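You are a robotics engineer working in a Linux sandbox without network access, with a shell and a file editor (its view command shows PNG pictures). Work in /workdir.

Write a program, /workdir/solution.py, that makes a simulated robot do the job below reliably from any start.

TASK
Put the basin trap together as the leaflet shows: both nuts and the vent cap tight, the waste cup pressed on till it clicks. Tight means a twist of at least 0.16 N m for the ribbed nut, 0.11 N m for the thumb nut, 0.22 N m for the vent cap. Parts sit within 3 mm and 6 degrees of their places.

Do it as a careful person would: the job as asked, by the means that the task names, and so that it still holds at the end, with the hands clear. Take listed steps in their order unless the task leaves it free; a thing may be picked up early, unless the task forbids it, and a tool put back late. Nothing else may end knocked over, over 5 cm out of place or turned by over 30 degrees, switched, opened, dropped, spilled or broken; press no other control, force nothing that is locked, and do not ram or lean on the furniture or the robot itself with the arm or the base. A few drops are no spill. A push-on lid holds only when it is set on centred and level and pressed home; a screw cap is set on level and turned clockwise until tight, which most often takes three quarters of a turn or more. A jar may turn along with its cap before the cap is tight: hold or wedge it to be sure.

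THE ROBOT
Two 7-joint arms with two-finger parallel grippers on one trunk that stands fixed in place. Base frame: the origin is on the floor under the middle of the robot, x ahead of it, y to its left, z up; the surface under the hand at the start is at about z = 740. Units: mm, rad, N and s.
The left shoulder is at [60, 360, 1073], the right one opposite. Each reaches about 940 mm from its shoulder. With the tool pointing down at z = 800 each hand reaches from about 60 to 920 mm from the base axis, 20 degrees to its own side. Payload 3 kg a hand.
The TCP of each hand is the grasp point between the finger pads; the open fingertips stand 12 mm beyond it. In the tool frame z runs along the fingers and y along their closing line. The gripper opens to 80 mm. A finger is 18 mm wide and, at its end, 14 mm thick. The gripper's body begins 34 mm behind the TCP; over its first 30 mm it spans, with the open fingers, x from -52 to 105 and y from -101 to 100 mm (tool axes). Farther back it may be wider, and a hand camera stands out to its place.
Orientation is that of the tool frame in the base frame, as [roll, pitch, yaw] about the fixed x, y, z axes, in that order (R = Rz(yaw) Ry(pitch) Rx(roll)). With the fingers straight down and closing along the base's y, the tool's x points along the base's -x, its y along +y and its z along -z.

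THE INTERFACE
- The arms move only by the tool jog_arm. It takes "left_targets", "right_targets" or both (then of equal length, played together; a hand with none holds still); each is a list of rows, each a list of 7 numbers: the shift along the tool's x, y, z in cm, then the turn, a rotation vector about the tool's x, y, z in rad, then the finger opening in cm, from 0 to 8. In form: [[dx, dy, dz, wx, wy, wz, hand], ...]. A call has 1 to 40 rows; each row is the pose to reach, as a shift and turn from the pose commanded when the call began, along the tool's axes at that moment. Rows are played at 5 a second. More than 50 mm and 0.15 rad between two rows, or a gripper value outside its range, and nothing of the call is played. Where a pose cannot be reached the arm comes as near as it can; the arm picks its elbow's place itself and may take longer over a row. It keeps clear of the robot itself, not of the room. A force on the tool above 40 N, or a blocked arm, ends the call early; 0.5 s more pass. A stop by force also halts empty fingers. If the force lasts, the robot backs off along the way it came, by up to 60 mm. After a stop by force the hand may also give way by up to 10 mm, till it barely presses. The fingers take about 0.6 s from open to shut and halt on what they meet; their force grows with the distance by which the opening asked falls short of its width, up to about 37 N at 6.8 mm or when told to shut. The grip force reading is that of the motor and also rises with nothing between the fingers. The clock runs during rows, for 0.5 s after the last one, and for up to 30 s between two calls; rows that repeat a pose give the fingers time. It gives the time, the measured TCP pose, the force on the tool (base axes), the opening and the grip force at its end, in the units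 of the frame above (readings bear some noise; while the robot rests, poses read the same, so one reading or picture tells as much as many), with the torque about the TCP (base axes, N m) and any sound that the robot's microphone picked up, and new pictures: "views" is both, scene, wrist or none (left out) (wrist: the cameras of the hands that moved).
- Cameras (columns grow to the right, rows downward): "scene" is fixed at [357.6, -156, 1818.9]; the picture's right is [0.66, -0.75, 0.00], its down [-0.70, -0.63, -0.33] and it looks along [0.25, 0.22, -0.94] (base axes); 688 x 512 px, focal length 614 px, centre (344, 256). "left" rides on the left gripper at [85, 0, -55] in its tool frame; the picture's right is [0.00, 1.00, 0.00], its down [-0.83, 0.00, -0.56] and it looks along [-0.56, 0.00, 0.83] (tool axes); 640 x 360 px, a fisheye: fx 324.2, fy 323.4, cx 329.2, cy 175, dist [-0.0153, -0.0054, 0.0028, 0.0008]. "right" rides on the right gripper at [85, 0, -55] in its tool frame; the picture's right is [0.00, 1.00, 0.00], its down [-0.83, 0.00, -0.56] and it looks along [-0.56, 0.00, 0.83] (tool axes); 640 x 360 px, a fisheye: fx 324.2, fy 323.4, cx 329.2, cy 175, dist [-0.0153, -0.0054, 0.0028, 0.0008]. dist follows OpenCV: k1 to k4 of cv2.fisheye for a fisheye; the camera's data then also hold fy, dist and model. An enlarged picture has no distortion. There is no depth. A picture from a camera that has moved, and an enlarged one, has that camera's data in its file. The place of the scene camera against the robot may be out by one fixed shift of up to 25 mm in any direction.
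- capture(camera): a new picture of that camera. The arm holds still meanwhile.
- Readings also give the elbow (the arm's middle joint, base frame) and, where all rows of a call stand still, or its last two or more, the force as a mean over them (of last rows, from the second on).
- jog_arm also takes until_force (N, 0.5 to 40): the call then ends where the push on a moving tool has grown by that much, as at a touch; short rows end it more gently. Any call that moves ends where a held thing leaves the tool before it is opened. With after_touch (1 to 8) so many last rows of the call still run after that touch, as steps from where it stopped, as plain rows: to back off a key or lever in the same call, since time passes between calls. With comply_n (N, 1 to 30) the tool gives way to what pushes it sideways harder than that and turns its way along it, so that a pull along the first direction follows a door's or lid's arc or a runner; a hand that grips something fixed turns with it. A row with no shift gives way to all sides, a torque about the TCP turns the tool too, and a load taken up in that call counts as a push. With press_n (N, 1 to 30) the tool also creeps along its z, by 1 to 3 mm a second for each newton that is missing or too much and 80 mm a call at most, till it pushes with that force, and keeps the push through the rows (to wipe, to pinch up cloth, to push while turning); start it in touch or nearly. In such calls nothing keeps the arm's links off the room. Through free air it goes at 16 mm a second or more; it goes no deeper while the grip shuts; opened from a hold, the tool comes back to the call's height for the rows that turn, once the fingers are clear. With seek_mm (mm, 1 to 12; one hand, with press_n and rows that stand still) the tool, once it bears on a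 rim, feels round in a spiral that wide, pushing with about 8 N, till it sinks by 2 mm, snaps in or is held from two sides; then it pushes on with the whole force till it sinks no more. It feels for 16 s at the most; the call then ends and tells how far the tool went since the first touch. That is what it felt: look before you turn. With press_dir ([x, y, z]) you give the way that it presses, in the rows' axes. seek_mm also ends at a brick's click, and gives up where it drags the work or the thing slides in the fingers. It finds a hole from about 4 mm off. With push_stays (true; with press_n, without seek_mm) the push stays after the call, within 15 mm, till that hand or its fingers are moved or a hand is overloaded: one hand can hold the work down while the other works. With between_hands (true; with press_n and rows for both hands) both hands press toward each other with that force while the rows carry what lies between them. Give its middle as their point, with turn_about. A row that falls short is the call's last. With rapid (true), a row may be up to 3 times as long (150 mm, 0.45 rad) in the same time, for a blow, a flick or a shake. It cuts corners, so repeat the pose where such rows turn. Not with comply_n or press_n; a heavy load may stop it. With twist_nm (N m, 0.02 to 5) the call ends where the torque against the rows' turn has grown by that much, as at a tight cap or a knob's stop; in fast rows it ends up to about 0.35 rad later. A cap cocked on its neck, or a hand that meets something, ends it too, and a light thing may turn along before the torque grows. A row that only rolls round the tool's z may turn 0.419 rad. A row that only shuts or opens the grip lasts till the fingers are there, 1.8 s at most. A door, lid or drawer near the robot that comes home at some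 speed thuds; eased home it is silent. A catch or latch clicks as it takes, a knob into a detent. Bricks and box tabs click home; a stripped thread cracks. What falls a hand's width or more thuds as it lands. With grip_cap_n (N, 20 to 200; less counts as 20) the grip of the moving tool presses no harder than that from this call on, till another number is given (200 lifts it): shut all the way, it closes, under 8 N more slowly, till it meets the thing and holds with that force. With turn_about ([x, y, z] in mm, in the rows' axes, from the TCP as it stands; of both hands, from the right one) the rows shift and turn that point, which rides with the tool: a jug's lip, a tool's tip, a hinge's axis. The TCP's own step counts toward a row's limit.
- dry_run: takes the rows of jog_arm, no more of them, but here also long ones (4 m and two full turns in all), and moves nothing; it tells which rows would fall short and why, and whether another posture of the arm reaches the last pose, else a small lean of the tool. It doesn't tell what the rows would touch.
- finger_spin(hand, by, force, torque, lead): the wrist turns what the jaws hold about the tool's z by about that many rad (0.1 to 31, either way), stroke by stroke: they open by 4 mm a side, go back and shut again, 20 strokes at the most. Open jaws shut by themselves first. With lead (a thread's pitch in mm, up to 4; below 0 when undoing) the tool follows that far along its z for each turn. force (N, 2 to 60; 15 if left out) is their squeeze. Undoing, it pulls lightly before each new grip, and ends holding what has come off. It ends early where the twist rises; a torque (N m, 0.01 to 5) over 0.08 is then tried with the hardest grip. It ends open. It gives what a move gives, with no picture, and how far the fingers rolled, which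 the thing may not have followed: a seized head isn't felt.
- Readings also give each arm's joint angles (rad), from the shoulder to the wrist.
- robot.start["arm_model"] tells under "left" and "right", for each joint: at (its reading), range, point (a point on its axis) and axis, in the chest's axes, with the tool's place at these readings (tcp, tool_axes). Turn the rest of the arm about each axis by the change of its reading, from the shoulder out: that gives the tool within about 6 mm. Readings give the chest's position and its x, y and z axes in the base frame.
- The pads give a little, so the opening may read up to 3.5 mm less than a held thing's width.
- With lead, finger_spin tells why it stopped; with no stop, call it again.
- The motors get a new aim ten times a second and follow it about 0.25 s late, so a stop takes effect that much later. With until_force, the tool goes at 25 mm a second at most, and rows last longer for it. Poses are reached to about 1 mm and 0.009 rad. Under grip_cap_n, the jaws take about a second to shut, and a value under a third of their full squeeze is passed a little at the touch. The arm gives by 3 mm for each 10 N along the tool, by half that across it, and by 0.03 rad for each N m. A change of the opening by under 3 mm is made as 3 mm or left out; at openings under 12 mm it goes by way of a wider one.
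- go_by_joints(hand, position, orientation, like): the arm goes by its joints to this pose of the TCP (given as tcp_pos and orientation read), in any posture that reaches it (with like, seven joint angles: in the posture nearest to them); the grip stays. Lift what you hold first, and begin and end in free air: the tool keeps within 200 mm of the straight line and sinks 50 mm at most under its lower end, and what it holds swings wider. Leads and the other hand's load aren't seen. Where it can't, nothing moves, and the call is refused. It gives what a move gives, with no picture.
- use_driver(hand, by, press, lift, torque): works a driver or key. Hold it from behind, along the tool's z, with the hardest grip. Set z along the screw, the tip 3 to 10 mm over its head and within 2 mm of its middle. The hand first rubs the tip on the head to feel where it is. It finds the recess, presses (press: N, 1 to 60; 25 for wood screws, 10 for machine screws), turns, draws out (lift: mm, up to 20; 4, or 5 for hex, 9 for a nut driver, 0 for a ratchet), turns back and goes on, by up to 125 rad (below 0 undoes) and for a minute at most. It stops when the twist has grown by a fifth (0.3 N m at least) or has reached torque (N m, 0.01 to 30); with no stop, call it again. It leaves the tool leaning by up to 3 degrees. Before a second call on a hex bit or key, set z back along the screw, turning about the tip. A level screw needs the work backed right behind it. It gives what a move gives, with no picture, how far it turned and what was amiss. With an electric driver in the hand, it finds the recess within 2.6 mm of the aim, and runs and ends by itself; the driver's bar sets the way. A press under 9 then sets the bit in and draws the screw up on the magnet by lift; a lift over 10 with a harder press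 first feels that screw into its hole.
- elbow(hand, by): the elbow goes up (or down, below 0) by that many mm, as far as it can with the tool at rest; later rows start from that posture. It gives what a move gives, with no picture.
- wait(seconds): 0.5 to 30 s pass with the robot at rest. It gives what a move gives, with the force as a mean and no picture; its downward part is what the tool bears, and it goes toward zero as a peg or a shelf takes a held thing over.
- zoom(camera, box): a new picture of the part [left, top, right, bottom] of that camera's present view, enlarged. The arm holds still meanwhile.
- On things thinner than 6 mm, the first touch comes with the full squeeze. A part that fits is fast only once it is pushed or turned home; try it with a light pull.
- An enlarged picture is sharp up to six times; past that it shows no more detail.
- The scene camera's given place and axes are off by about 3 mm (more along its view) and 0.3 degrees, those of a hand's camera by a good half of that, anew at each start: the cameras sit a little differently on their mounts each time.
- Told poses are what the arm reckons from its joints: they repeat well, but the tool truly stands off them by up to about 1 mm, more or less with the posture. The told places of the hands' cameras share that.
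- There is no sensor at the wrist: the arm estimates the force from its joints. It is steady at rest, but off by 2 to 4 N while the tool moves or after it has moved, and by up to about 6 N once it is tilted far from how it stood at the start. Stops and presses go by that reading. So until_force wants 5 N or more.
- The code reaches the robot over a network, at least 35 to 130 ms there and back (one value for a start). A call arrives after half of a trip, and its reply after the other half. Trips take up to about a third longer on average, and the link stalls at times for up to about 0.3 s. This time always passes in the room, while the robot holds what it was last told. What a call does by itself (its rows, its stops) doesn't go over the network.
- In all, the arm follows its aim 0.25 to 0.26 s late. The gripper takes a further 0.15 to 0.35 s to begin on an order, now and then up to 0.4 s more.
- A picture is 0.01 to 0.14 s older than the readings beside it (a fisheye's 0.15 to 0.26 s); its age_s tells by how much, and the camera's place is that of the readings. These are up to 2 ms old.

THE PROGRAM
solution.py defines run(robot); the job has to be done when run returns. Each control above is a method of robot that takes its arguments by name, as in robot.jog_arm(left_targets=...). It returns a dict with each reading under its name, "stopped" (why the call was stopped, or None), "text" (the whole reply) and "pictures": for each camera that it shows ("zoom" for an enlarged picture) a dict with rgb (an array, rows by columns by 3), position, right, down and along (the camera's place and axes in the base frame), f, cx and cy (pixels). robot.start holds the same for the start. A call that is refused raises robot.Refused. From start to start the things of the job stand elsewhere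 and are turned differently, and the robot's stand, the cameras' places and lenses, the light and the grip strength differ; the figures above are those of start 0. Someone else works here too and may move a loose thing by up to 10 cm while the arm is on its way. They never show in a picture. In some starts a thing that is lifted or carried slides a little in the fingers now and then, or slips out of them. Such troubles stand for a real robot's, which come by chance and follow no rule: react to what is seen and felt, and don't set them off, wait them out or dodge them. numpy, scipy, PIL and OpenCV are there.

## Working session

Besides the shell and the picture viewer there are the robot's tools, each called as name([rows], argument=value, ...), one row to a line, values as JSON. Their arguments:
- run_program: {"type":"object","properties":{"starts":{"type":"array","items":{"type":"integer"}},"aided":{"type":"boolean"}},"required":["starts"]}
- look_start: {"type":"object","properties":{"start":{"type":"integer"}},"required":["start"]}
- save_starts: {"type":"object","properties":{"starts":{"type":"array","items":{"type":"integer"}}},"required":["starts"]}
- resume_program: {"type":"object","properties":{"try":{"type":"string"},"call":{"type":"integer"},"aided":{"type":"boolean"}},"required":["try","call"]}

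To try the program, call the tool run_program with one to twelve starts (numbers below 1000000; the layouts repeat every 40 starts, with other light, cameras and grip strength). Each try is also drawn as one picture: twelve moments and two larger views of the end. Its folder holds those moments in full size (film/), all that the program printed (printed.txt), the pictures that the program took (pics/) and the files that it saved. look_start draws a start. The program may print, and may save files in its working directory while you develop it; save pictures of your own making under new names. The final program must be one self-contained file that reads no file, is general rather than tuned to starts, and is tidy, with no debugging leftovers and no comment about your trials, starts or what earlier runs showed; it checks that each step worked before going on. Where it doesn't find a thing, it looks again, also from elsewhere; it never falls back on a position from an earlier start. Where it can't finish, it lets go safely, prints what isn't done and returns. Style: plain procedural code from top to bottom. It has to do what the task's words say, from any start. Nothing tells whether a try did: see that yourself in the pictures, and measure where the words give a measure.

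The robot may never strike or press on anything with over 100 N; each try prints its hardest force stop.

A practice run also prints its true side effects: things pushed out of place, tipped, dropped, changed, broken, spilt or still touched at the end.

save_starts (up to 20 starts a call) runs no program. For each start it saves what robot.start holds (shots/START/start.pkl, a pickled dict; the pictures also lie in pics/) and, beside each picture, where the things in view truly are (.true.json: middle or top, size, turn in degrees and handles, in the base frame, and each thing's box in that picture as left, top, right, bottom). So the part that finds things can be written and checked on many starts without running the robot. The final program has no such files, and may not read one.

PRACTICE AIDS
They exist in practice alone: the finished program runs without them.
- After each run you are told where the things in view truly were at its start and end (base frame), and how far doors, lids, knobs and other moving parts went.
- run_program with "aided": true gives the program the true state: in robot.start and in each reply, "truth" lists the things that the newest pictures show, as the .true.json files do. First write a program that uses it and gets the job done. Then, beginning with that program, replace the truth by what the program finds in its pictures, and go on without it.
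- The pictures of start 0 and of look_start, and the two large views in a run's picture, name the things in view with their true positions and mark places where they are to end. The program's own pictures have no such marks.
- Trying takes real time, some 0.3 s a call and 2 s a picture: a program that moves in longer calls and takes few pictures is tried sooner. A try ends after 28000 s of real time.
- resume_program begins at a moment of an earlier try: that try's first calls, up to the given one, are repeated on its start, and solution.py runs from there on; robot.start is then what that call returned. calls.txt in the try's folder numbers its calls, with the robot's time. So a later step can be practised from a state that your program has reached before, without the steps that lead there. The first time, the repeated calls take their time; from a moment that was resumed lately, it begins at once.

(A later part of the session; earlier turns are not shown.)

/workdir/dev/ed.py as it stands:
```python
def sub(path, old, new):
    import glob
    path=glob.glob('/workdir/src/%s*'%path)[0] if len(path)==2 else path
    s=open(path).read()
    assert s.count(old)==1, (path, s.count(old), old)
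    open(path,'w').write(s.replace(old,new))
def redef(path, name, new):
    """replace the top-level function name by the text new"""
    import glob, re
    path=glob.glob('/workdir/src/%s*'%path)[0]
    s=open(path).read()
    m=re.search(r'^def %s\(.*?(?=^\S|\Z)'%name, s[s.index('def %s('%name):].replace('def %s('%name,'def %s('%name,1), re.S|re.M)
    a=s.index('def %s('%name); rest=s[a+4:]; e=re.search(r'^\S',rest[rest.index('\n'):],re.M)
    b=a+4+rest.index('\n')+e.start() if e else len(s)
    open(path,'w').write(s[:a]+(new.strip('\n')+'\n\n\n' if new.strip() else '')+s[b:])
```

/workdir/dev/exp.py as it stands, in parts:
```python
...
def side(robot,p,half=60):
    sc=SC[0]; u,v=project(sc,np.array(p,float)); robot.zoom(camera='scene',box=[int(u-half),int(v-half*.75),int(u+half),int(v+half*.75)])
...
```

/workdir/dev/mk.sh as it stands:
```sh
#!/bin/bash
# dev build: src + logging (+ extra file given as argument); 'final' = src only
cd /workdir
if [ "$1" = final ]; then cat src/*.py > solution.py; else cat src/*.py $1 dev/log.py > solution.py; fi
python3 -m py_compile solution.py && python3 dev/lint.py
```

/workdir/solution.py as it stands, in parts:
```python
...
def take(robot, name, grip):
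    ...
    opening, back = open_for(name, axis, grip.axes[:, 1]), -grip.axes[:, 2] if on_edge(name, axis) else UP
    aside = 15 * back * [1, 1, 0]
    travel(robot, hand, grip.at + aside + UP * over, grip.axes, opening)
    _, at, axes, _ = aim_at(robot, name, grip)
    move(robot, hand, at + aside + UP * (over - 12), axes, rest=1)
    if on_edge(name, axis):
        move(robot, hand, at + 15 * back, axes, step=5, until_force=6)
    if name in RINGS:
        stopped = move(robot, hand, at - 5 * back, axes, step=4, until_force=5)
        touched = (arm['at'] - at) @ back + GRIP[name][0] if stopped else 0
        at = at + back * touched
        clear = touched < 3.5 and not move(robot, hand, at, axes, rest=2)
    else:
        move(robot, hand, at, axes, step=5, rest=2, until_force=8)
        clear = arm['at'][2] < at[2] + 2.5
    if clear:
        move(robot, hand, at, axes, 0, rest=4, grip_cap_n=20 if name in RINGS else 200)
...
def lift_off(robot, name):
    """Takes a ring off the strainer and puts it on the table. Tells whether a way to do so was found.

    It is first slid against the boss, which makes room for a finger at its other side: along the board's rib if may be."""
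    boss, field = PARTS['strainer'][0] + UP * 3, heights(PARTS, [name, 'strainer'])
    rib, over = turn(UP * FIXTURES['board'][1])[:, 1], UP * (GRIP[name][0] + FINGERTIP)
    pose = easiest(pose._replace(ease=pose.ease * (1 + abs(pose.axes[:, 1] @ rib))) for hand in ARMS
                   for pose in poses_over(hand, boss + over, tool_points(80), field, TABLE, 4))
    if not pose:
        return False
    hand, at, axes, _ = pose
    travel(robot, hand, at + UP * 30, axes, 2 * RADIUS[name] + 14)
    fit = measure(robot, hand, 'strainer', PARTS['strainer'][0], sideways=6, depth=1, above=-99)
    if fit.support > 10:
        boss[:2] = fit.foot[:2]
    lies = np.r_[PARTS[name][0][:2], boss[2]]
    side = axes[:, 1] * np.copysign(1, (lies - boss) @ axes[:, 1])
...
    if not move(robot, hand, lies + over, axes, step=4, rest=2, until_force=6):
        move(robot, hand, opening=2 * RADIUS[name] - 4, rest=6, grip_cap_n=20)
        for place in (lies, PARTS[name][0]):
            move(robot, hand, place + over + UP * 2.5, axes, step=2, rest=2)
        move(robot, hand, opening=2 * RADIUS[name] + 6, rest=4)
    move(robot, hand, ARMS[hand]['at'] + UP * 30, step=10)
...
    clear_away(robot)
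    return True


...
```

run_program(starts=[750,752,754,755,757,758,759,772], aided=true)

```text
start 750: the program ran to its end; ended at 218 s after 95 calls; force stops 0; side effects: none; picture: runs/098_start750/film.png
truly, at the start (base frame, mm): inlet pipe middle [535.0, 407.0, 782.0], turned -157.0 degrees; blue washer middle [744.0, 263.0, 761.0], turned -64.0 degrees; red ring middle [638.0, 478.0, 759.0], turned -64.0 degrees; valve seat middle [574.0, 136.0, 752.0], turned -150.0 degrees; valve float middle [492.0, -265.0, 756.0], turned 38.0 degrees; black gasket middle [709.0, 333.0, 760.0], turned -64.0 degrees; strainer middle [672.0, 409.0, 762.0], turned -64.0 degrees; drain cover middle [573.0, -332.0, 751.0], turned -146.0 degrees; ribbed nut middle [930.0, 444.0, 753.0], turned -125.0 degrees; vent cap middle [496.0, -316.0, 761.0], turned 91.0 degrees; waste cup middle [840.0, 315.0, 774.0], turned 17.0 degrees; thumb nut middle [614.0, -171.0, 746.0], turned -2.0 degrees; ribbed board middle [692.0, 369.0, 748.0], turned -64.0 degrees
truly, at the end (base frame, mm): inlet pipe middle [535.0, 407.0, 782.0], turned -157.0 degrees; blue washer middle [744.0, 263.0, 761.0], turned -64.0 degrees; red ring middle [541.0, -8.0, 742.0], turned -136.0 degrees; valve seat middle [574.0, 136.0, 752.0], turned -150.0 degrees; valve float middle [492.0, -265.0, 756.0], turned 38.0 degrees; black gasket middle [709.0, 333.0, 760.0], turned -64.0 degrees; strainer middle [667.0, 403.0, 762.0], turned -59.0 degrees; drain cover middle [573.0, -332.0, 751.0], turned -146.0 degrees; ribbed nut middle [930.0, 444.0, 753.0], turned -125.0 degrees; vent cap middle [496.0, -316.0, 761.0], turned 91.0 degrees; waste cup middle [840.0, 315.0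, 774.0], turned 17.0 degrees; thumb nut middle [614.0, -171.0, 746.0], turned -2.0 degrees; leaflet middle [913.0, -88.0, 873.0], turned -90.0 degrees; ribbed board middle [692.0, 369.0, 748.0], turned -64.0 degrees

start 752: the program ran to its end; ended at 321 s after 143 calls; force stops 0; side effects: none; picture: runs/098_start752/film.png
truly, at the start (base frame, mm): inlet pipe middle [537.0, 289.0, 782.0], turned 127.0 degrees; blue washer middle [748.0, 176.0, 761.0], turned -78.0 degrees; red ring middle [696.0, 411.0, 759.0], turned -78.0 degrees; valve seat middle [471.0, -216.0, 752.0], turned 142.0 degrees; valve float middle [517.0, -51.0, 756.0], turned 29.0 degrees; black gasket middle [731.0, 252.0, 760.0], turned -78.0 degrees; strainer middle [713.0, 335.0, 762.0], turned -78.0 degrees; drain cover middle [725.0, -191.0, 751.0], turned 23.0 degrees; ribbed nut middle [572.0, 151.0, 753.0], turned 7.0 degrees; vent cap middle [653.0, -437.0, 761.0], turned 55.0 degrees; waste cup middle [477.0, 118.0, 774.0], turned 158.0 degrees; thumb nut middle [527.0, -101.0, 746.0], turned -119.0 degrees; ribbed board middle [723.0, 292.0, 748.0], turned -78.0 degrees
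truly, at the end (base frame, mm): inlet pipe middle [537.0, 289.0, 782.0], turned 127.0 degrees; blue washer middle [748.0, 176.0, 761.0], turned -78.0 degrees; red ring middle [481.0, 19.0, 742.0], turned -124.0 degrees; valve seat middle [471.0, -216.0, 752.0], turned 142.0 degrees; valve float middle [517.0, -51.0, 756.0], turned 29.0 degrees; black gasket middle [731.0, 252.0, 760.0], turned -78.0 degrees; strainer middle [710.0, 329.0, 762.0], turned -78.0 degrees; drain cover middle [725.0, -191.0, 751.0], turned 23.0 degrees; ribbed nut middle [572.0, 151.0, 753.0], turned 7.0 degrees; vent cap middle [653.0, -437.0, 761.0], turned 55.0 degrees; waste cup middle [477.0, 118.0, 774.0], turned 158.0 degrees; thumb nut middle [527.0, -101.0, 746.0], turned -119.0 degrees; ribbed board middle [723.0, 292.0, 748.0], turned -78.0 degrees
Trouble: the red ring slipped out of the fingers.

start 754: the program ran to its end; ended at 436 s after 196 calls; force stops 1, the hardest at 40 N; side effects: none; picture: runs/098_start754/film.png
truly, at the start (base frame, mm): inlet pipe middle [588.0, -159.0, 782.0], turned 173.0 degrees; blue washer middle [489.0, 129.0, 761.0], turned -99.0 degrees; red ring middle [527.0, 366.0, 759.0], turned -99.0 degrees; valve seat middle [621.0, -219.0, 752.0], turned -140.0 degrees; valve float middle [407.0, -54.0, 756.0], turned 54.0 degrees; black gasket middle [501.0, 206.0, 760.0], turned -99.0 degrees; strainer middle [515.0, 290.0, 762.0], turned -99.0 degrees; drain cover middle [365.0, -217.0, 751.0], turned 165.0 degrees; ribbed nut middle [376.0, 144.0, 753.0], turned -3.0 degrees; vent cap middle [482.0, -206.0, 761.0], turned -145.0 degrees; waste cup middle [341.0, 228.0, 774.0], turned 80.0 degrees; thumb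 nut middle [421.0, -135.0, 746.0], turned 20.0 degrees; ribbed board middle [507.0, 246.0, 748.0], turned -99.0 degrees; leaflet middle [846.0, -28.0, 873.0], turned -106.0 degrees
truly, at the end (base frame, mm): inlet pipe middle [588.0, -159.0, 782.0], turned 173.0 degrees; blue washer middle [489.0, 129.0, 761.0], turned -99.0 degrees; red ring middle [362.0, 19.0, 742.0], turned 95.0 degrees; valve seat middle [621.0, -219.0, 752.0], turned -140.0 degrees; valve float middle [407.0, -54.0, 756.0], turned 54.0 degrees; black gasket middle [501.0, 206.0, 760.0], turned -99.0 degrees; strainer middle [522.0, 290.0, 762.0], turned -100.0 degrees; drain cover middle [365.0, -217.0, 751.0], turned 165.0 degrees; ribbed nut middle [376.0, 144.0, 753.0], turned -3.0 degrees; vent cap middle [482.0, -206.0, 761.0], turned -145.0 degrees; waste cup middle [341.0, 228.0, 774.0], turned 80.0 degrees; thumb nut middle [421.0, -135.0, 746.0], turned 20.0 degrees; ribbed board middle [508.0, 246.0, 748.0], turned -99.0 degrees

start 755: the program ran to its end; ended at 229 s after 96 calls; force stops 0; side effects: none; picture: runs/098_start755/film.png
truly, at the start (base frame, mm): inlet pipe middle [548.0, -17.0, 782.0], turned -92.0 degrees; blue washer middle [772.0, 239.0, 761.0], turned -96.0 degrees; red ring middle [797.0, 477.0, 759.0], turned -96.0 degrees; valve seat middle [796.0, -201.0, 752.0], turned -57.0 degrees; valve float middle [638.0, -118.0, 756.0], turned -11.0 degrees; black gasket middle [780.0, 316.0, 760.0], turned -96.0 degrees; strainer middle [789.0, 401.0, 762.0], turned -96.0 degrees; drain cover middle [550.0, -89.0, 751.0], turned -84.0 degrees; ribbed nut middle [576.0, 383.0, 753.0], turned 95.0 degrees; vent cap middle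 [797.0, -79.0, 761.0], turned 87.0 degrees; waste cup middle [552.0, 298.0, 774.0], turned -11.0 degrees; thumb nut middle [583.0, -181.0, 746.0], turned 60.0 degrees; ribbed board middle [784.0, 356.0, 748.0], turned -96.0 degrees
truly, at the end (base frame, mm): inlet pipe middle [548.0, -17.0, 782.0], turned -92.0 degrees; blue washer middle [772.0, 239.0, 761.0], turned -96.0 degrees; red ring middle [541.0, 110.0, 742.0], turned 143.0 degrees; valve seat middle [796.0, -201.0, 752.0], turned -57.0 degrees; valve float middle [638.0, -118.0, 756.0], turned -11.0 degrees; black gasket middle [780.0, 316.0, 760.0], turned -96.0 degrees; strainer middle [786.0, 396.0, 762.0], turned -97.0 degrees; drain cover middle [550.0, -89.0, 751.0], turned -84.0 degrees; ribbed nut middle [576.0, 383.0, 753.0], turned 95.0 degrees; vent cap middle [797.0, -79.0, 761.0], turned 87.0 degrees; waste cup middle [552.0, 298.0, 774.0], turned -11.0 degrees; thumb nut middle [583.0, -181.0, 746.0], turned 60.0 degrees; ribbed board middle [784.0, 356.0, 748.0], turned -96.0 degrees

start 757: the program ran to its end; ended at 159 s after 59 calls; force stops 1, the hardest at 40 N; side effects: none; picture: runs/098_start757/film.png
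truly, at the start (base frame, mm): inlet pipe middle [634.0, 89.0, 782.0], turned 133.0 degrees; blue washer middle [812.0, 187.0, 761.0], turned -90.0 degrees; red ring middle [813.0, 427.0, 759.0], turned -90.0 degrees; valve seat middle [624.0, -131.0, 752.0], turned 137.0 degrees; valve float middle [763.0, -371.0, 756.0], turned 157.0 degrees; black gasket middle [813.0, 265.0, 760.0], turned -90.0 degrees; strainer middle [813.0, 350.0, 762.0], turned -90.0 degrees; drain cover middle [703.0, -225.0, 751.0], turned -101.0 degrees; ribbed nut middle [720.0, 248.0, 753.0], turned -105.0 degrees; vent cap middle [639.0, -337.0, 761.0], turned -62.0 degrees; waste cup middle [632.0, 215.0, 774.0], turned 46.0 degrees; thumb nut middle [582.0, -38.0, 746.0], turned -146.0 degrees; ribbed board middle [813.0, 305.0, 748.0], turned -90.0 degrees
truly, at the end (base frame, mm): inlet pipe middle [634.0, 89.0, 782.0], turned 133.0 degrees; blue washer middle [812.0, 187.0, 761.0], turned -90.0 degrees; red ring middle [568.0, 49.0, 742.0], turned -128.0 degrees; valve seat middle [624.0, -131.0, 752.0], turned 137.0 degrees; valve float middle [763.0, -371.0, 756.0], turned 157.0 degrees; black gasket middle [813.0, 265.0, 760.0], turned -90.0 degrees; strainer middle [813.0, 350.0, 762.0], turned -90.0 degrees; drain cover middle [703.0, -225.0, 751.0], turned -101.0 degrees; ribbed nut middle [720.0, 248.0, 753.0], turned -105.0 degrees; vent cap middle [639.0, -337.0, 761.0], turned -62.0 degrees; waste cup middle [632.0, 215.0, 774.0], turned 46.0 degrees; thumb nut middle [582.0, -38.0, 746.0], turned -146.0 degrees; ribbed board middle [813.0, 305.0, 748.0], turned -90.0 degrees; leaflet middle [998.0, 73.0, 873.0], turned -78.0 degrees

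start 758: the program ran to its end; ended at 219 s after 95 calls; force stops 0; side effects: none; picture: runs/098_start758/film.png
truly, at the start (base frame, mm): inlet pipe middle [474.0, 242.0, 782.0], turned 17.0 degrees; blue washer middle [689.0, 108.0, 761.0], turned -78.0 degrees; red ring middle [639.0, 343.0, 759.0], turned -78.0 degrees; valve seat middle [558.0, -195.0, 752.0], turned -123.0 degrees; valve float middle [397.0, -329.0, 756.0], turned 159.0 degrees; black gasket middle [673.0, 184.0, 760.0], turned -78.0 degrees; strainer middle [655.0, 267.0, 762.0], turned -78.0 degrees; drain cover middle [579.0, -410.0, 751.0], turned 89.0 degrees; ribbed nut middle [361.0, -4.0, 753.0], turned 61.0 degrees; vent cap middle [449.0, -231.0, 761.0], turned 179.0 degrees; waste cup middle [396.0, 314.0, 774.0], turned 27.0 degrees; thumb nut middle [617.0, 12.0, 746.0], turned -24.0 degrees; leaflet middle [774.0, -176.0, 873.0], turned -97.0 degrees; ribbed board middle [664.0, 223.0, 748.0], turned -78.0 degrees
truly, at the end (base frame, mm): inlet pipe middle [474.0, 242.0, 782.0], turned 17.0 degrees; blue washer middle [689.0, 108.0, 761.0], turned -78.0 degrees; red ring middle [392.0, -97.0, 742.0], turned 151.0 degrees; valve seat middle [558.0, -195.0, 752.0], turned -123.0 degrees; valve float middle [397.0, -329.0, 756.0], turned 159.0 degrees; black gasket middle [673.0, 184.0, 760.0], turned -78.0 degrees; strainer middle [652.0, 263.0, 762.0], turned -76.0 degrees; drain cover middle [579.0, -410.0, 751.0], turned 89.0 degrees; ribbed nut middle [361.0, -4.0, 753.0], turned 61.0 degrees; vent cap middle [449.0, -231.0, 761.0], turned 179.0 degrees; waste cup middle [396.0, 314.0, 774.0], turned 27.0 degrees; thumb nut middle [617.0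, 12.0, 746.0], turned -24.0 degrees; leaflet middle [774.0, -176.0, 873.0], turned -97.0 degrees; ribbed board middle [665.0, 223.0, 748.0], turned -78.0 degrees

start 759: the program ran to its end; ended at 217 s after 93 calls; force stops 0; side effects: none; picture: runs/098_start759/film.png
truly, at the start (base frame, mm): inlet pipe middle [480.0, 161.0, 782.0], turned 61.0 degrees; blue washer middle [660.0, 209.0, 761.0], turned -97.0 degrees; red ring middle [689.0, 447.0, 759.0], turned -97.0 degrees; valve seat middle [523.0, -78.0, 752.0], turned 94.0 degrees; valve float middle [589.0, -127.0, 756.0], turned 163.0 degrees; black gasket middle [669.0, 286.0, 760.0], turned -97.0 degrees; strainer middle [680.0, 371.0, 762.0], turned -97.0 degrees; drain cover middle [574.0, -433.0, 751.0], turned -91.0 degrees; ribbed nut middle [810.0, 62.0, 753.0], turned 34.0 degrees; vent cap middle [780.0, -262.0, 761.0], turned -56.0 degrees; waste cup middle [574.0, 111.0, 774.0], turned -35.0 degrees; thumb nut middle [591.0, -211.0, 746.0], turned -78.0 degrees; ribbed board middle [674.0, 326.0, 748.0], turned -97.0 degrees
truly, at the end (base frame, mm): inlet pipe middle [480.0, 161.0, 782.0], turned 61.0 degrees; blue washer middle [660.0, 209.0, 761.0], turned -97.0 degrees; red ring middle [541.0, 21.0, 742.0], turned -6.0 degrees; valve seat middle [523.0, -78.0, 752.0], turned 94.0 degrees; valve float middle [589.0, -127.0, 756.0], turned 163.0 degrees; black gasket middle [669.0, 286.0, 760.0], turned -97.0 degrees; strainer middle [682.0, 373.0, 762.0], turned -98.0 degrees; drain cover middle [574.0, -433.0, 751.0], turned -91.0 degrees; ribbed nut middle [810.0, 62.0, 753.0], turned 34.0 degrees; vent cap middle [780.0, -262.0, 761.0], turned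 -56.0 degrees; waste cup middle [574.0, 111.0, 774.0], turned -35.0 degrees; thumb nut middle [591.0, -211.0, 746.0], turned -78.0 degrees; ribbed board middle [674.0, 326.0, 748.0], turned -97.0 degrees

start 772: the program ran to its end; ended at 213 s after 93 calls; force stops 0; side effects: none; picture: runs/098_start772/film.png
truly, at the start (base frame, mm): inlet pipe middle [521.0, -25.0, 782.0], turned 121.0 degrees; blue washer middle [654.0, 140.0, 761.0], turned -86.0 degrees; red ring middle [637.0, 379.0, 759.0], turned -86.0 degrees; valve seat middle [449.0, -80.0, 752.0], turned -162.0 degrees; valve float middle [729.0, -264.0, 756.0], turned -144.0 degrees; black gasket middle [648.0, 217.0, 760.0], turned -86.0 degrees; strainer middle [642.0, 302.0, 762.0], turned -86.0 degrees; drain cover middle [581.0, -211.0, 751.0], turned 99.0 degrees; ribbed nut middle [759.0, 428.0, 753.0], turned 140.0 degrees; vent cap middle [524.0, -392.0, 761.0], turned 99.0 degrees; waste cup middle [473.0, 147.0, 774.0], turned 28.0 degrees; thumb nut middle [731.0, -117.0, 746.0], turned 66.0 degrees; ribbed board middle [646.0, 257.0, 748.0], turned -86.0 degrees
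truly, at the end (base frame, mm): inlet pipe middle [521.0, -25.0, 782.0], turned 121.0 degrees; blue washer middle [654.0, 140.0, 761.0], turned -86.0 degrees; red ring middle [481.0, 52.0, 742.0], turned -111.0 degrees; valve seat middle [449.0, -80.0, 752.0], turned -162.0 degrees; valve float middle [729.0, -264.0, 756.0], turned -144.0 degrees; black gasket middle [648.0, 217.0, 760.0], turned -86.0 degrees; strainer middle [645.0, 306.0, 762.0], turned -88.0 degrees; drain cover middle [581.0, -211.0, 751.0], turned 99.0 degrees; ribbed nut middle [759.0, 428.0, 753.0], turned 140.0 degrees; vent cap middle [524.0, -392.0, 761.0], turned 99.0 degrees; waste cup middle [473.0, 147.0, 774.0], turned 28.0 degrees; thumb nut middle [731.0, -117.0, 746.0], turned 66.0 degrees; ribbed board middle [646.0, 257.0, 748.0], turned -86.0 degrees
```

```bash
cd /workdir; for s in 750 752 754 755 757 758 759 772; do echo "== $s lift_offs $(grep -c '== lift_off' runs/098_start$s/log.txt)"; grep -E "RESULT" runs/098_start$s/log.txt | cut -c1-200; done; for s in 754 757; do grep -B5 -A3 -E "stopped.*force|force on the tool" runs/098_start$s/log.txt | cut -c1-330; done
```

```text
== 750 lift_offs 1
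[89 t206] RESULT ring True calls 43 [537.0, -13.0, 798.0] 1
== 752 lift_offs 2
[89 t204] RESULT ring True calls 44 [618.0, 209.0, 798.0] 0
[137 t310] RESULT ring True calls 41 [476.0, 21.0, 797.0] 0
== 754 lift_offs 3
[90 t199] RESULT ring True calls 43 [390.0, 22.0, 797.0] 1
[141 t312] RESULT ring True calls 43 [389.0, 22.0, 798.0] 0
[190 t423] RESULT ring True calls 42 [387.0, 21.0, 797.0] 0
== 755 lift_offs 1
[90 t216] RESULT ring True calls 42 [535.0, 108.0, 799.0] 1
== 757 lift_offs 0
== 758 lift_offs 1
[89 t206] RESULT ring True calls 41 [388.0, -101.0, 798.0] 1
== 759 lift_offs 1
[87 t206] RESULT ring True calls 43 [535.0, 23.0, 798.0] 1
== 772 lift_offs 1
[87 t201] RESULT ring True calls 42 [482.0, 49.0, 798.0] 1
[178 t399] let_go<put_down  l [368.2  20.5 753.9] w 17.2 F [ 1.1 -0.1  0.9]  
[179 t400] let_go<put_down  l [368.2  21.  778.7] w 17.2 F [-0.8 -0.1 -0.6]  
[179 t400]   -> lift_off True
[183 t414]   FIT 43 aim_at ring [386.91  18.83 742.46] d(tool) [ 1.4  2.6 -2.5] tilt [-0.2 -0.2] up 0 share 0.99 sup 72 col 0.94  true [388.0, 21.0, 742.0] tilt 0
[184 t416] take<fetch  r [367.3  20.1 767. ] w 14.1 F [0.  1.1 1.4]  
[185 t417] take<fetch  r [366.6  20.1 752.7] w 14.1 F [-0.5  0.9  0.5] {'until_force': 5} ['stopped in row 5 (right hand): the force on the tool passed its limit at 40 N (the readings are from after the stop); the commanded pose is now the measured one']
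[186 t418] take<fetch  r [367.2  19.6 754.2] w 14.1 F [-0.1  1.1 -0.4]  
[187 t420] take<fetch  r [367.2  19.6 754.2] w 5.7 F [-0.3  0.6 -0.2]  
[188 t422] take<fetch  r [367.6  19.5 778.6] w 5.7 F [ 0.2  0.2 -0.7]  
[41 t120] let_go<put_down  l [550.9  57.6 753.2] w 17.2 F [ 0.6 -0.6 -1.4]  
[42 t122] let_go<put_down  l [551.3  58.2 778.4] w 17.2 F [ 0.6 -0.4 -2. ]  
[42 t122]   -> True
[46 t136]   FIT 5 aim_at ring [571.21  52.11 739.85] d(tool) [-2.  -0.8  0.2] tilt [ 0. -0.] up 0 share 0.99 sup 72 col 0.95  true [570.0, 50.0, 742.0] tilt 0
[47 t138] take<fetch  r [552.6  60.7 766.5] w 15.6 F [-0.9 -1.9  1. ]  
[48 t140] take<fetch  r [552.9  60.8 752.5] w 15.6 F [-0.1 -2.1  0.7] {'until_force': 5} ['stopped in row 5 (right hand): the force on the tool passed its limit at 40 N (the readings are from after the stop); the commanded pose is now the measured one']
[49 t141] take<fetch  r [552.6  59.8 753.7] w 15.6 F [-0.7 -2.8  0.9]  
[50 t143] take<fetch  r [552.7  59.8 753.6] w 5.3 F [-0.3 -2.5 -0.6]  
[51 t144] take<fetch  r [552.9  60.  779.2] w 5.3 F [ 1.5 -1.5  0.9]  
```

```bash
cd /workdir; python3 - <<'E'
import sys; sys.path.insert(0,'dev')
from ed import *
sub('70','at - 5 * back, axes, step=4, until_force=5)','at - 5 * back, axes, step=2, until_force=5)')
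sub('70','''    It is first slid against the boss, which makes room for a finger at its other side: along the board's rib if may be."""''','''    It is first slid against the boss, at best along the board's rib, to make room for a finger at its other side."""''')
E
dev/mk.sh final; cp solution.py data/final_v14.py; rm -rf data/src_v13b; cp -r src data/src_v14; diff data/final_v13.py solution.py
```

```text
unused: []
longest line 124
1457c1457
<         stopped = move(robot, hand, at - 5 * back, axes, step=4, until_force=5)
---
>         stopped = move(robot, hand, at - 5 * back, axes, step=2, until_force=5)
1684a1685,1720
> def round_boss(name):
>     """Tells whether a ring has fallen round the strainer's boss, where no finger fits into it."""
>     foot, axis = PARTS[name]
>     return (name in RINGS and upright(name, axis) and 'strainer' in PARTS
>             and np.linalg.norm((foot - PARTS['strainer'][0])[:2]) < BORE[name] - 4)
> 
> 
> def lift_off(robot, name):
>     """Takes a ring off the strainer and puts it on the table. Tells whether a way to do so was found.
> 
>     It is first slid against the boss, at best along the board's rib, to make room for a finger at its other side."""
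>     boss, field = PARTS['strainer'][0] + UP * 3, heights(PARTS, [name, 'strainer'])
>     rib, over = turn(UP * FIXTURES['board'][1])[:, 1], UP * (GRIP[name][0] + FINGERTIP)
>     pose = easiest(pose._replace(ease=pose.ease * (1 + abs(pose.axes[:, 1] @ rib))) for hand in ARMS
>                    for pose in poses_over(hand, boss + over, tool_points(80), field, TABLE, 4))
>     if not pose:
>         return False
>     hand, at, axes, _ = pose
>     travel(robot, hand, at + UP * 30, axes, 2 * RADIUS[name] + 14)
>     fit = measure(robot, hand, 'strainer', PARTS['strainer'][0], sideways=6, depth=1, above=-99)
>     if fit.support > 10:
>         boss[:2] = fit.foot[:2]
>     lies = np.r_[PARTS[name][0][:2], boss[2]]
>     side = axes[:, 1] * np.copysign(1, (lies - boss) @ axes[:, 1])
>     PARTS[name] = boss + side * (BORE[name] - 7.3), UP
>     if not move(robot, hand, lies + over, axes, step=4, rest=2, until_force=6):
>         move(robot, hand, opening=2 * RADIUS[name] - 4, rest=6, grip_cap_n=20)
>         for place in (lies, PARTS[name][0]):
>             move(robot, hand, place + over + UP * 2.5, axes, step=2, rest=2)
>         move(robot, hand, opening=2 * RADIUS[name] + 6, rest=4)
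>     move(robot, hand, ARMS[hand]['at'] + UP * 30, step=10)
>     take(robot, name, pose._replace(at=PARTS[name][0] + over + side * (np.mean(wall_span(name)) + 2.2)))
>     clear_away(robot)
>     return True
> 
> 
1691a1728,1729
>         if round_boss(name) and lift_off(robot, name):
>             continue
```

run_program(starts=[842,845,847,849,851,854,860,862,870,875])

```text
start 842: the program ran to its end; ended at 1179 s after 379 calls; force stops 0; side effects: none; picture: runs/099_start842/film.png
truly, at the start (base frame, mm): inlet pipe middle [419.0, -5.0, 782.0], turned 52.0 degrees; blue washer middle [548.0, 205.0, 761.0], turned -99.0 degrees; red ring middle [586.0, 442.0, 759.0], turned -99.0 degrees; valve seat middle [636.0, -21.0, 752.0], turned 173.0 degrees; valve float middle [527.0, -193.0, 756.0], turned -159.0 degrees; black gasket middle [561.0, 282.0, 760.0], turned -99.0 degrees; strainer middle [574.0, 366.0, 762.0], turned -99.0 degrees; drain cover middle [471.0, -295.0, 751.0], turned 120.0 degrees; ribbed nut middle [440.0, 393.0, 753.0], turned 91.0 degrees; vent cap middle [483.0, -404.0, 761.0], turned 56.0 degrees; waste cup middle [433.0, 123.0, 774.0], turned 125.0 degrees; thumb nut middle [562.0, -424.0, 746.0], turned 103.0 degrees; ribbed board middle [567.0, 321.0, 748.0], turned -99.0 degrees; leaflet middle [787.0, 78.0, 873.0], turned -86.0 degrees
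truly, at the end (base frame, mm): inlet pipe middle [541.0, 15.0, 877.0], turned 56.0 degrees; blue washer middle [541.0, 15.0, 869.0], turned -116.0 degrees; red ring middle [540.0, -75.0, 870.0], turned -13.0 degrees; valve seat middle [540.0, -76.0, 883.0], turned 114.0 degrees; black gasket middle [541.0, 15.0, 943.0], turned -126.0 degrees; strainer middle [541.0, 15.0, 951.0], turned -132.0 degrees; drain cover middle [541.0, 15.0, 969.0], turned 149.0 degrees; ribbed nut middle [540.0, 15.0, 864.0], turned 51.0 degrees; vent cap middle [540.0, -75.0, 894.0], turned 93.0 degrees; waste cup middle [541.0, 15.0, 934.0], turned 121.0 degrees; thumb nut middle [541.0, 15.0, 963.0], turned 141.0 degrees; ribbed board middle [567.0, 321.0, 748.0], turned -99.0 degrees
Trouble: the red ring slipped out of the fingers.
The trap is put together.

start 845: the program ran to its end; ended at 994 s after 323 calls; force stops 0; side effects: none; picture: runs/099_start845/film.png
truly, at the start (base frame, mm): inlet pipe middle [428.0, 331.0, 782.0], turned -29.0 degrees; blue washer middle [646.0, 294.0, 761.0], turned -103.0 degrees; red ring middle [699.0, 529.0, 759.0], turned -103.0 degrees; valve seat middle [523.0, -214.0, 752.0], turned -81.0 degrees; valve float middle [699.0, 91.0, 756.0], turned -38.0 degrees; black gasket middle [664.0, 371.0, 760.0], turned -103.0 degrees; strainer middle [682.0, 453.0, 762.0], turned -103.0 degrees; drain cover middle [539.0, -64.0, 751.0], turned 60.0 degrees; ribbed nut middle [515.0, 282.0, 753.0], turned -27.0 degrees; vent cap middle [484.0, 126.0, 761.0], turned 84.0 degrees; waste cup middle [641.0, 651.0, 774.0], turned 142.0 degrees; thumb nut middle [617.0, -254.0, 746.0], turned -89.0 degrees; leaflet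 middle [853.0, -5.0, 873.0], turned -84.0 degrees
truly, at the end (base frame, mm): inlet pipe middle [591.0, 165.0, 877.0], turned 154.0 degrees; blue washer middle [590.0, 165.0, 869.0], turned -109.0 degrees; red ring middle [591.0, 75.0, 870.0], turned -144.0 degrees; valve seat middle [590.0, 76.0, 883.0], turned -60.0 degrees; valve float middle [590.0, 76.0, 891.0], turned -96.0 degrees; black gasket middle [592.0, 166.0, 943.0], turned -113.0 degrees; strainer middle [591.0, 165.0, 951.0], turned -137.0 degrees; drain cover middle [590.0, 166.0, 969.0], turned 81.0 degrees; ribbed nut middle [590.0, 165.0, 864.0], turned -35.0 degrees; vent cap middle [590.0, 75.0, 894.0], turned 33.0 degrees; waste cup middle [591.0, 165.0, 934.0], turned 98.0 degrees; thumb nut middle [591.0, 165.0, 963.0], turned -83.0 degrees
The trap is put together.

start 847: the program ran to its end; ended at 1268 s after 409 calls; force stops 0; side effects: none; picture: runs/099_start847/film.png
truly, at the start (base frame, mm): inlet pipe middle [584.0, 250.0, 782.0], turned -10.0 degrees; blue washer middle [555.0, -51.0, 761.0], turned -102.0 degrees; red ring middle [604.0, 184.0, 759.0], turned -102.0 degrees; valve seat middle [530.0, -398.0, 752.0], turned 51.0 degrees; valve float middle [466.0, -539.0, 756.0], turned 21.0 degrees; black gasket middle [571.0, 25.0, 760.0], turned -102.0 degrees; strainer middle [588.0, 109.0, 762.0], turned -102.0 degrees; drain cover middle [408.0, -382.0, 751.0], turned 51.0 degrees; ribbed nut middle [431.0, 13.0, 753.0], turned -4.0 degrees; vent cap middle [643.0, -345.0, 761.0], turned -32.0 degrees; waste cup middle [383.0, 123.0, 774.0], turned 1.0 degrees; thumb nut middle [362.0, -231.0, 746.0], turned -85.0 degrees; ribbed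 board middle [579.0, 65.0, 748.0], turned -102.0 degrees; leaflet middle [829.0, -328.0, 873.0], turned -99.0 degrees
truly, at the end (base frame, mm): inlet pipe middle [541.0, -185.0, 877.0], turned -108.0 degrees; red ring middle [540.0, -275.0, 870.0], turned -167.0 degrees; valve seat middle [540.0, -275.0, 883.0], turned 49.0 degrees; valve float middle [540.0, -276.0, 891.0], turned -37.0 degrees; black gasket middle [541.0, -186.0, 943.0], turned -117.0 degrees; strainer middle [541.0, -186.0, 951.0], turned -124.0 degrees; drain cover middle [540.0, -186.0, 969.0], turned 76.0 degrees; ribbed nut middle [540.0, -185.0, 864.0], turned -10.0 degrees; vent cap middle [540.0, -275.0, 894.0], turned -108.0 degrees; waste cup middle [541.0, -185.0, 934.0], turned -12.0 degrees; thumb nut middle [541.0, -185.0, 963.0], turned -91.0 degrees
Trouble: the valve float slipped out of the fingers.
Trouble: the valve float is not where it should be.
The trap is put together.

start 849: the program ran to its end; ended at 1041 s after 338 calls; force stops 0; side effects: none; picture: runs/099_start849/film.png
truly, at the start (base frame, mm): inlet pipe middle [671.0, -2.0, 782.0], turned -32.0 degrees; blue washer middle [583.0, 202.0, 761.0], turned -78.0 degrees; red ring middle [534.0, 437.0, 759.0], turned -78.0 degrees; valve seat middle [532.0, -196.0, 752.0], turned -150.0 degrees; valve float middle [402.0, -266.0, 756.0], turned -1.0 degrees; black gasket middle [567.0, 278.0, 760.0], turned -78.0 degrees; strainer middle [550.0, 361.0, 762.0], turned -78.0 degrees; drain cover middle [366.0, -85.0, 751.0], turned 127.0 degrees; ribbed nut middle [770.0, 146.0, 753.0], turned 158.0 degrees; vent cap middle [447.0, -401.0, 761.0], turned -129.0 degrees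; waste cup middle [400.0, 152.0, 774.0], turned 175.0 degrees; thumb nut middle [588.0, -215.0, 746.0], turned -39.0 degrees; ribbed board middle [559.0, 317.0, 748.0], turned -78.0 degrees; leaflet middle [842.0, -122.0, 873.0], turned -88.0 degrees
truly, at the end (base frame, mm): inlet pipe middle [541.0, 15.0, 877.0], turned 170.0 degrees; blue washer middle [540.0, 15.0, 869.0], turned -91.0 degrees; red ring middle [541.0, -75.0, 870.0], turned -129.0 degrees; valve float middle [541.0, -75.0, 891.0], turned 15.0 degrees; black gasket middle [541.0, 15.0, 943.0], turned -107.0 degrees; strainer middle [541.0, 15.0, 951.0], turned -112.0 degrees; drain cover middle [541.0, 15.0, 969.0], turned 147.0 degrees; ribbed nut middle [540.0, 15.0, 864.0], turned 141.0 degrees; vent cap middle [540.0, -75.0, 893.0], turned -95.0 degrees; waste cup middle [541.0, 15.0, 934.0], turned 172.0 degrees; thumb nut middle [541.0, 15.0, 963.0], turned -54.0 degrees; ribbed board middle [559.0, 317.0, 748.0], turned -78.0 degrees
Trouble: the drain cover is not where it should be.
The trap is put together.

start 851: the program ran to its end; ended at 2022 s after 568 calls; force stops 0; side effects: none; picture: runs/099_start851/film.png
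truly, at the start (base frame, mm): inlet pipe middle [477.0, 97.0, 782.0], turned 162.0 degrees; blue washer middle [642.0, 287.0, 761.0], turned -81.0 degrees; red ring middle [605.0, 525.0, 759.0], turned -81.0 degrees; valve seat middle [586.0, -154.0, 752.0], turned -58.0 degrees; valve float middle [475.0, -352.0, 756.0], turned -26.0 degrees; black gasket middle [630.0, 364.0, 760.0], turned -81.0 degrees; strainer middle [617.0, 448.0, 762.0], turned -81.0 degrees; drain cover middle [420.0, -106.0, 751.0], turned -7.0 degrees; ribbed nut middle [817.0, 461.0, 753.0], turned 84.0 degrees; vent cap middle [538.0, -76.0, 761.0], turned -173.0 degrees; waste cup middle [469.0, 467.0, 774.0], turned -5.0 degrees; thumb nut middle [526.0, -230.0, 746.0], turned 77.0 degrees; leaflet middle [837.0, -59.0, 873.0], turned -92.0 degrees; ribbed board middle [624.0, 404.0, 748.0], turned -81.0 degrees
truly, at the end (base frame, mm): inlet pipe middle [590.0, 116.0, 877.0], turned 137.0 degrees; red ring middle [591.0, 26.0, 870.0], turned -128.0 degrees; black gasket middle [591.0, 115.0, 943.0], turned -106.0 degrees; strainer middle [590.0, 116.0, 951.0], turned -116.0 degrees; drain cover middle [740.0, -282.0, 725.0], turned -137.0 degrees; ribbed nut middle [590.0, 115.0, 864.0], turned 53.0 degrees; vent cap middle [590.0, 25.0, 893.0], turned -135.0 degrees; waste cup middle [590.0, 116.0, 934.0], turned -45.0 degrees; thumb nut middle [590.0, 116.0, 963.0], turned 68.0 degrees
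Trouble: the drain cover slipped out of the fingers.
Trouble: the drain cover is not to be seen.
Trouble: the drain cover is not to be seen.
Trouble: the drain cover is not to be seen.
Trouble: the drain cover is not to be seen.
Trouble: the drain cover is not to be seen.
Trouble: the drain cover is not to be seen.
Trouble: the drain cover is not to be seen.
Not mounted: drain cover

start 854: the program ran to its end; ended at 1095 s after 356 calls; force stops 0; side effects: none; picture: runs/099_start854/film.png
truly, at the start (base frame, mm): inlet pipe middle [783.0, 16.0, 782.0], turned -119.0 degrees; blue washer middle [622.0, 153.0, 761.0], turned -91.0 degrees; red ring middle [625.0, 393.0, 759.0], turned -91.0 degrees; valve seat middle [682.0, -226.0, 752.0], turned -90.0 degrees; valve float middle [594.0, -218.0, 756.0], turned 57.0 degrees; black gasket middle [623.0, 231.0, 760.0], turned -91.0 degrees; strainer middle [624.0, 316.0, 762.0], turned -91.0 degrees; drain cover middle [524.0, -252.0, 751.0], turned -128.0 degrees; ribbed nut middle [512.0, 49.0, 753.0], turned -116.0 degrees; vent cap middle [756.0, -110.0, 761.0], turned -157.0 degrees; waste cup middle [496.0, 187.0, 774.0], turned 40.0 degrees; thumb nut middle [511.0, -136.0, 746.0], turned 25.0 degrees; ribbed board middle [624.0, 271.0, 748.0], turned -91.0 degrees
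truly, at the end (base frame, mm): inlet pipe middle [641.0, 15.0, 877.0], turned 54.0 degrees; blue washer middle [640.0, 15.0, 869.0], turned -95.0 degrees; red ring middle [641.0, -75.0, 870.0], turned -132.0 degrees; valve seat middle [640.0, -76.0, 883.0], turned -104.0 degrees; valve float middle [641.0, -76.0, 891.0], turned 91.0 degrees; black gasket middle [641.0, 15.0, 943.0], turned -107.0 degrees; strainer middle [641.0, 15.0, 952.0], turned -118.0 degrees; drain cover middle [641.0, 14.0, 969.0], turned -108.0 degrees; ribbed nut middle [640.0, 15.0, 864.0], turned -116.0 degrees; vent cap middle [640.0, -75.0, 893.0], turned 127.0 degrees; waste cup middle [641.0, 15.0, 934.0], turned 32.0 degrees; thumb nut middle [641.0, 15.0, 963.0], turned 60.0 degrees
Trouble: the valve seat is not where it should be.
Trouble: the black gasket is not where it should be.
The trap is put together.

start 860: the program ran to its end; ended at 1084 s after 351 calls; force stops 0; side effects: none; picture: runs/099_start860/film.png
truly, at the start (base frame, mm): inlet pipe middle [602.0, 58.0, 782.0], turned 36.0 degrees; blue washer middle [787.0, 182.0, 761.0], turned -93.0 degrees; red ring middle [799.0, 421.0, 759.0], turned -93.0 degrees; valve seat middle [588.0, -212.0, 752.0], turned 22.0 degrees; valve float middle [544.0, -391.0, 756.0], turned -34.0 degrees; black gasket middle [791.0, 259.0, 760.0], turned -93.0 degrees; strainer middle [795.0, 344.0, 762.0], turned -93.0 degrees; drain cover middle [741.0, -307.0, 751.0], turned 49.0 degrees; ribbed nut middle [531.0, 38.0, 753.0], turned -19.0 degrees; vent cap middle [582.0, -81.0, 761.0], turned -71.0 degrees; waste cup middle [612.0, 279.0, 774.0], turned -29.0 degrees; thumb nut middle [720.0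, -227.0, 746.0], turned 153.0 degrees; ribbed board middle [793.0, 299.0, 748.0], turned -93.0 degrees
truly, at the end (base frame, mm): inlet pipe middle [740.0, 16.0, 877.0], turned 13.0 degrees; blue washer middle [740.0, 15.0, 869.0], turned -142.0 degrees; red ring middle [740.0, -75.0, 870.0], turned -160.0 degrees; valve seat middle [740.0, -75.0, 883.0], turned 30.0 degrees; black gasket middle [739.0, 16.0, 943.0], turned -103.0 degrees; strainer middle [739.0, 15.0, 951.0], turned -118.0 degrees; drain cover middle [739.0, 15.0, 969.0], turned 73.0 degrees; ribbed nut middle [740.0, 15.0, 864.0], turned -10.0 degrees; vent cap middle [740.0, -75.0, 893.0], turned -77.0 degrees; waste cup middle [740.0, 16.0, 934.0], turned -47.0 degrees; thumb nut middle [740.0, 16.0, 963.0], turned 150.0 degrees
Trouble: the valve float slipped out of the fingers.
The trap is put together.

start 862: the program ran to its end; ended at 1126 s after 364 calls; force stops 0; side effects: none; picture: runs/099_start862/film.png
truly, at the start (base frame, mm): inlet pipe middle [593.0, 44.0, 782.0], turned 128.0 degrees; blue washer middle [879.0, 157.0, 761.0], turned -63.0 degrees; red ring middle [771.0, 372.0, 759.0], turned -63.0 degrees; valve seat middle [645.0, 157.0, 752.0], turned 150.0 degrees; valve float middle [463.0, -74.0, 756.0], turned 45.0 degrees; black gasket middle [843.0, 227.0, 760.0], turned -63.0 degrees; strainer middle [805.0, 303.0, 762.0], turned -63.0 degrees; drain cover middle [565.0, -83.0, 751.0], turned -60.0 degrees; ribbed nut middle [517.0, 369.0, 753.0], turned 62.0 degrees; vent cap middle [616.0, -437.0, 761.0], turned 100.0 degrees; waste cup middle [641.0, 292.0, 774.0], turned 136.0 degrees; thumb nut middle [517.0, -237.0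, 746.0], turned 7.0 degrees; leaflet middle [980.0, -178.0, 873.0], turned -73.0 degrees
truly, at the end (base frame, mm): inlet pipe middle [690.0, 15.0, 877.0], turned 143.0 degrees; blue washer middle [690.0, 15.0, 869.0], turned -56.0 degrees; red ring middle [691.0, -74.0, 870.0], turned -55.0 degrees; valve seat middle [690.0, -75.0, 883.0], turned 135.0 degrees; valve float middle [690.0, -76.0, 891.0], turned 34.0 degrees; black gasket middle [689.0, 14.0, 943.0], turned 161.0 degrees; strainer middle [689.0, 15.0, 951.0], turned -90.0 degrees; drain cover middle [690.0, 15.0, 969.0], turned -18.0 degrees; ribbed nut middle [690.0, 15.0, 864.0], turned 35.0 degrees; vent cap middle [690.0, -75.0, 893.0], turned 129.0 degrees; waste cup middle [690.0, 15.0, 934.0], turned 113.0 degrees; thumb nut middle [690.0, 15.0, 963.0], turned 2.0 degrees
Trouble: the black gasket is not where it should be.
The trap is put together.

start 870: the program ran to its end; ended at 1115 s after 349 calls; force stops 0; side effects: none; picture: runs/099_start870/film.png
truly, at the start (base frame, mm): inlet pipe middle [535.0, 407.0, 782.0], turned -157.0 degrees; blue washer middle [744.0, 263.0, 761.0], turned -64.0 degrees; red ring middle [638.0, 478.0, 759.0], turned -64.0 degrees; valve seat middle [574.0, 136.0, 752.0], turned -150.0 degrees; valve float middle [492.0, -265.0, 756.0], turned 38.0 degrees; black gasket middle [709.0, 333.0, 760.0], turned -64.0 degrees; strainer middle [672.0, 409.0, 762.0], turned -64.0 degrees; drain cover middle [573.0, -332.0, 751.0], turned -146.0 degrees; ribbed nut middle [930.0, 444.0, 753.0], turned -125.0 degrees; vent cap middle [496.0, -316.0, 761.0], turned 91.0 degrees; waste cup middle [840.0, 315.0, 774.0],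 turned 17.0 degrees; thumb nut middle [614.0, -171.0, 746.0], turned -2.0 degrees; ribbed board middle [692.0, 369.0, 748.0], turned -64.0 degrees
truly, at the end (base frame, mm): inlet pipe middle [690.0, 66.0, 877.0], turned 63.0 degrees; blue washer middle [690.0, 66.0, 869.0], turned -98.0 degrees; red ring middle [690.0, -24.0, 870.0], turned -75.0 degrees; valve seat middle [690.0, -25.0, 883.0], turned -158.0 degrees; valve float middle [690.0, -26.0, 891.0], turned 30.0 degrees; black gasket middle [691.0, 66.0, 943.0], turned -91.0 degrees; strainer middle [690.0, 67.0, 952.0], turned -94.0 degrees; drain cover middle [691.0, 66.0, 969.0], turned -115.0 degrees; ribbed nut middle [690.0, 65.0, 864.0], turned 152.0 degrees; vent cap middle [690.0, -25.0, 893.0], turned 128.0 degrees; waste cup middle [690.0, 66.0, 934.0], turned -6.0 degrees; thumb nut middle [690.0, 66.0, 963.0], turned 18.0 degrees
Trouble: the blue washer is not where it should be.
The trap is put together.

start 875: the program ran to its end; ended at 1092 s after 350 calls; force stops 0; side effects: none; picture: runs/099_start875/film.png
truly, at the start (base frame, mm): inlet pipe middle [548.0, -17.0, 782.0], turned -92.0 degrees; blue washer middle [772.0, 239.0, 761.0], turned -96.0 degrees; red ring middle [797.0, 477.0, 759.0], turned -96.0 degrees; valve seat middle [796.0, -201.0, 752.0], turned -57.0 degrees; valve float middle [638.0, -118.0, 756.0], turned -11.0 degrees; black gasket middle [780.0, 316.0, 760.0], turned -96.0 degrees; strainer middle [789.0, 401.0, 762.0], turned -96.0 degrees; drain cover middle [550.0, -89.0, 751.0], turned -84.0 degrees; ribbed nut middle [576.0, 383.0, 753.0], turned 95.0 degrees; vent cap middle [797.0, -79.0, 761.0], turned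 87.0 degrees; waste cup middle [552.0, 298.0, 774.0], turned -11.0 degrees; thumb nut middle [583.0, -181.0, 746.0], turned 60.0 degrees; ribbed board middle [784.0, 356.0, 748.0], turned -96.0 degrees
truly, at the end (base frame, mm): inlet pipe middle [690.0, 66.0, 877.0], turned -164.0 degrees; blue washer middle [690.0, 65.0, 869.0], turned -54.0 degrees; red ring middle [690.0, -24.0, 870.0], turned 176.0 degrees; valve seat middle [690.0, -24.0, 883.0], turned -41.0 degrees; valve float middle [690.0, -24.0, 891.0], turned -36.0 degrees; black gasket middle [691.0, 66.0, 943.0], turned -123.0 degrees; strainer middle [691.0, 66.0, 951.0], turned -124.0 degrees; drain cover middle [690.0, 66.0, 969.0], turned -33.0 degrees; ribbed nut middle [690.0, 65.0, 864.0], turned 75.0 degrees; vent cap middle [690.0, -25.0, 893.0], turned 11.0 degrees; waste cup middle [690.0, 66.0, 934.0], turned -30.0 degrees; thumb nut middle [690.0, 66.0, 963.0], turned 58.0 degrees
The trap is put together.
```

```bash
cd /workdir; sed -n 300,350p runs/099_start851/calls.txt | tr '\n' ';'; ls runs/099_start851/film; ls runs/099_start851/pics | grep png | tail -150 | head -60 | tr '\n' ' '
```

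```text
300 889.8 s finger_spin;301 952.4 s finger_spin;302 989.6 s finger_spin;303 991.1 s jog_arm;304 992.3 s jog_arm;305 994.5 s jog_arm;306 995.4 s jog_arm;307 999.0 s jog_arm;308 1003.9 s jog_arm;309 1006.0 s jog_arm;310 1009.2 s jog_arm;311 1012.6 s go_by_joints;312 1017.9 s jog_arm;313 1018.0 s zoom;314 1023.6 s jog_arm;315 1023.8 s zoom;316 1025.3 s jog_arm;317 1027.3 s jog_arm;318 1029.5 s jog_arm;319 1030.9 s jog_arm;320 1032.0 s jog_arm;321 1033.7 s jog_arm;322 1034.6 s jog_arm;323 1039.0 s jog_arm;324 1039.1 s capture;325 1044.1 s jog_arm;326 1048.5 s jog_arm;327 1048.7 s capture;328 1052.0 s jog_arm;329 1052.2 s capture;330 1058.7 s jog_arm;331 1062.4 s jog_arm;332 1062.5 s capture;333 1067.2 s jog_arm;334 1067.3 s capture;335 1072.5 s jog_arm;336 1072.6 s capture;337 1077.2 s jog_arm;338 1077.4 s capture;339 1082.3 s jog_arm;340 1085.2 s jog_arm;341 1085.3 s capture;342 1089.9 s jog_arm;343 1090.1 s capture;344 1095.2 s jog_arm;345 1095.4 s capture;346 1099.9 s jog_arm;347 1100.1 s capture;348 1109.4 s jog_arm;349 1116.5 s jog_arm;350 1116.7 s zoom;00_0s.png
01_40s.png
02_104s.png
03_167s.png
04_236s.png
05_388s.png
06_671s.png
07_1004s.png
08_1238s.png
09_1457s.png
10_1811s.png
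11_2022s.png
048_zoom.png 051_zoom.png 053_zoom.png 061_zoom.png 064_zoom.png 069_zoom.png 073_zoom.png 092_zoom.png 100_zoom.png 101_zoom.png 109_zoom.png 111_zoom.png 119_zoom.png 120_zoom.png 132_zoom.png 136_zoom.png 143_zoom.png 144_zoom.png 163_zoom.png 166_zoom.png 175_zoom.png 176_zoom.png 188_zoom.png 192_zoom.png 200_zoom.png 201_zoom.png 208_zoom.png 211_zoom.png 217_zoom.png 218_zoom.png 225_zoom.png 230_zoom.png 237_zoom.png 238_zoom.png 256_zoom.png 258_zoom.png 264_zoom.png 265_zoom.png 278_zoom.png 280_zoom.png 288_zoom.png 289_zoom.png 297_zoom.png 300_zoom.png 306_zoom.png 307_zoom.png 315_zoom.png 319_zoom.png 325_zoom.png 326_zoom.png 359_zoom.png 361_zoom.png 370_left.png 373_right.png 375_right.png 379_left.png 381_left.png 383_left.png 385_left.png 388_right.png 
```

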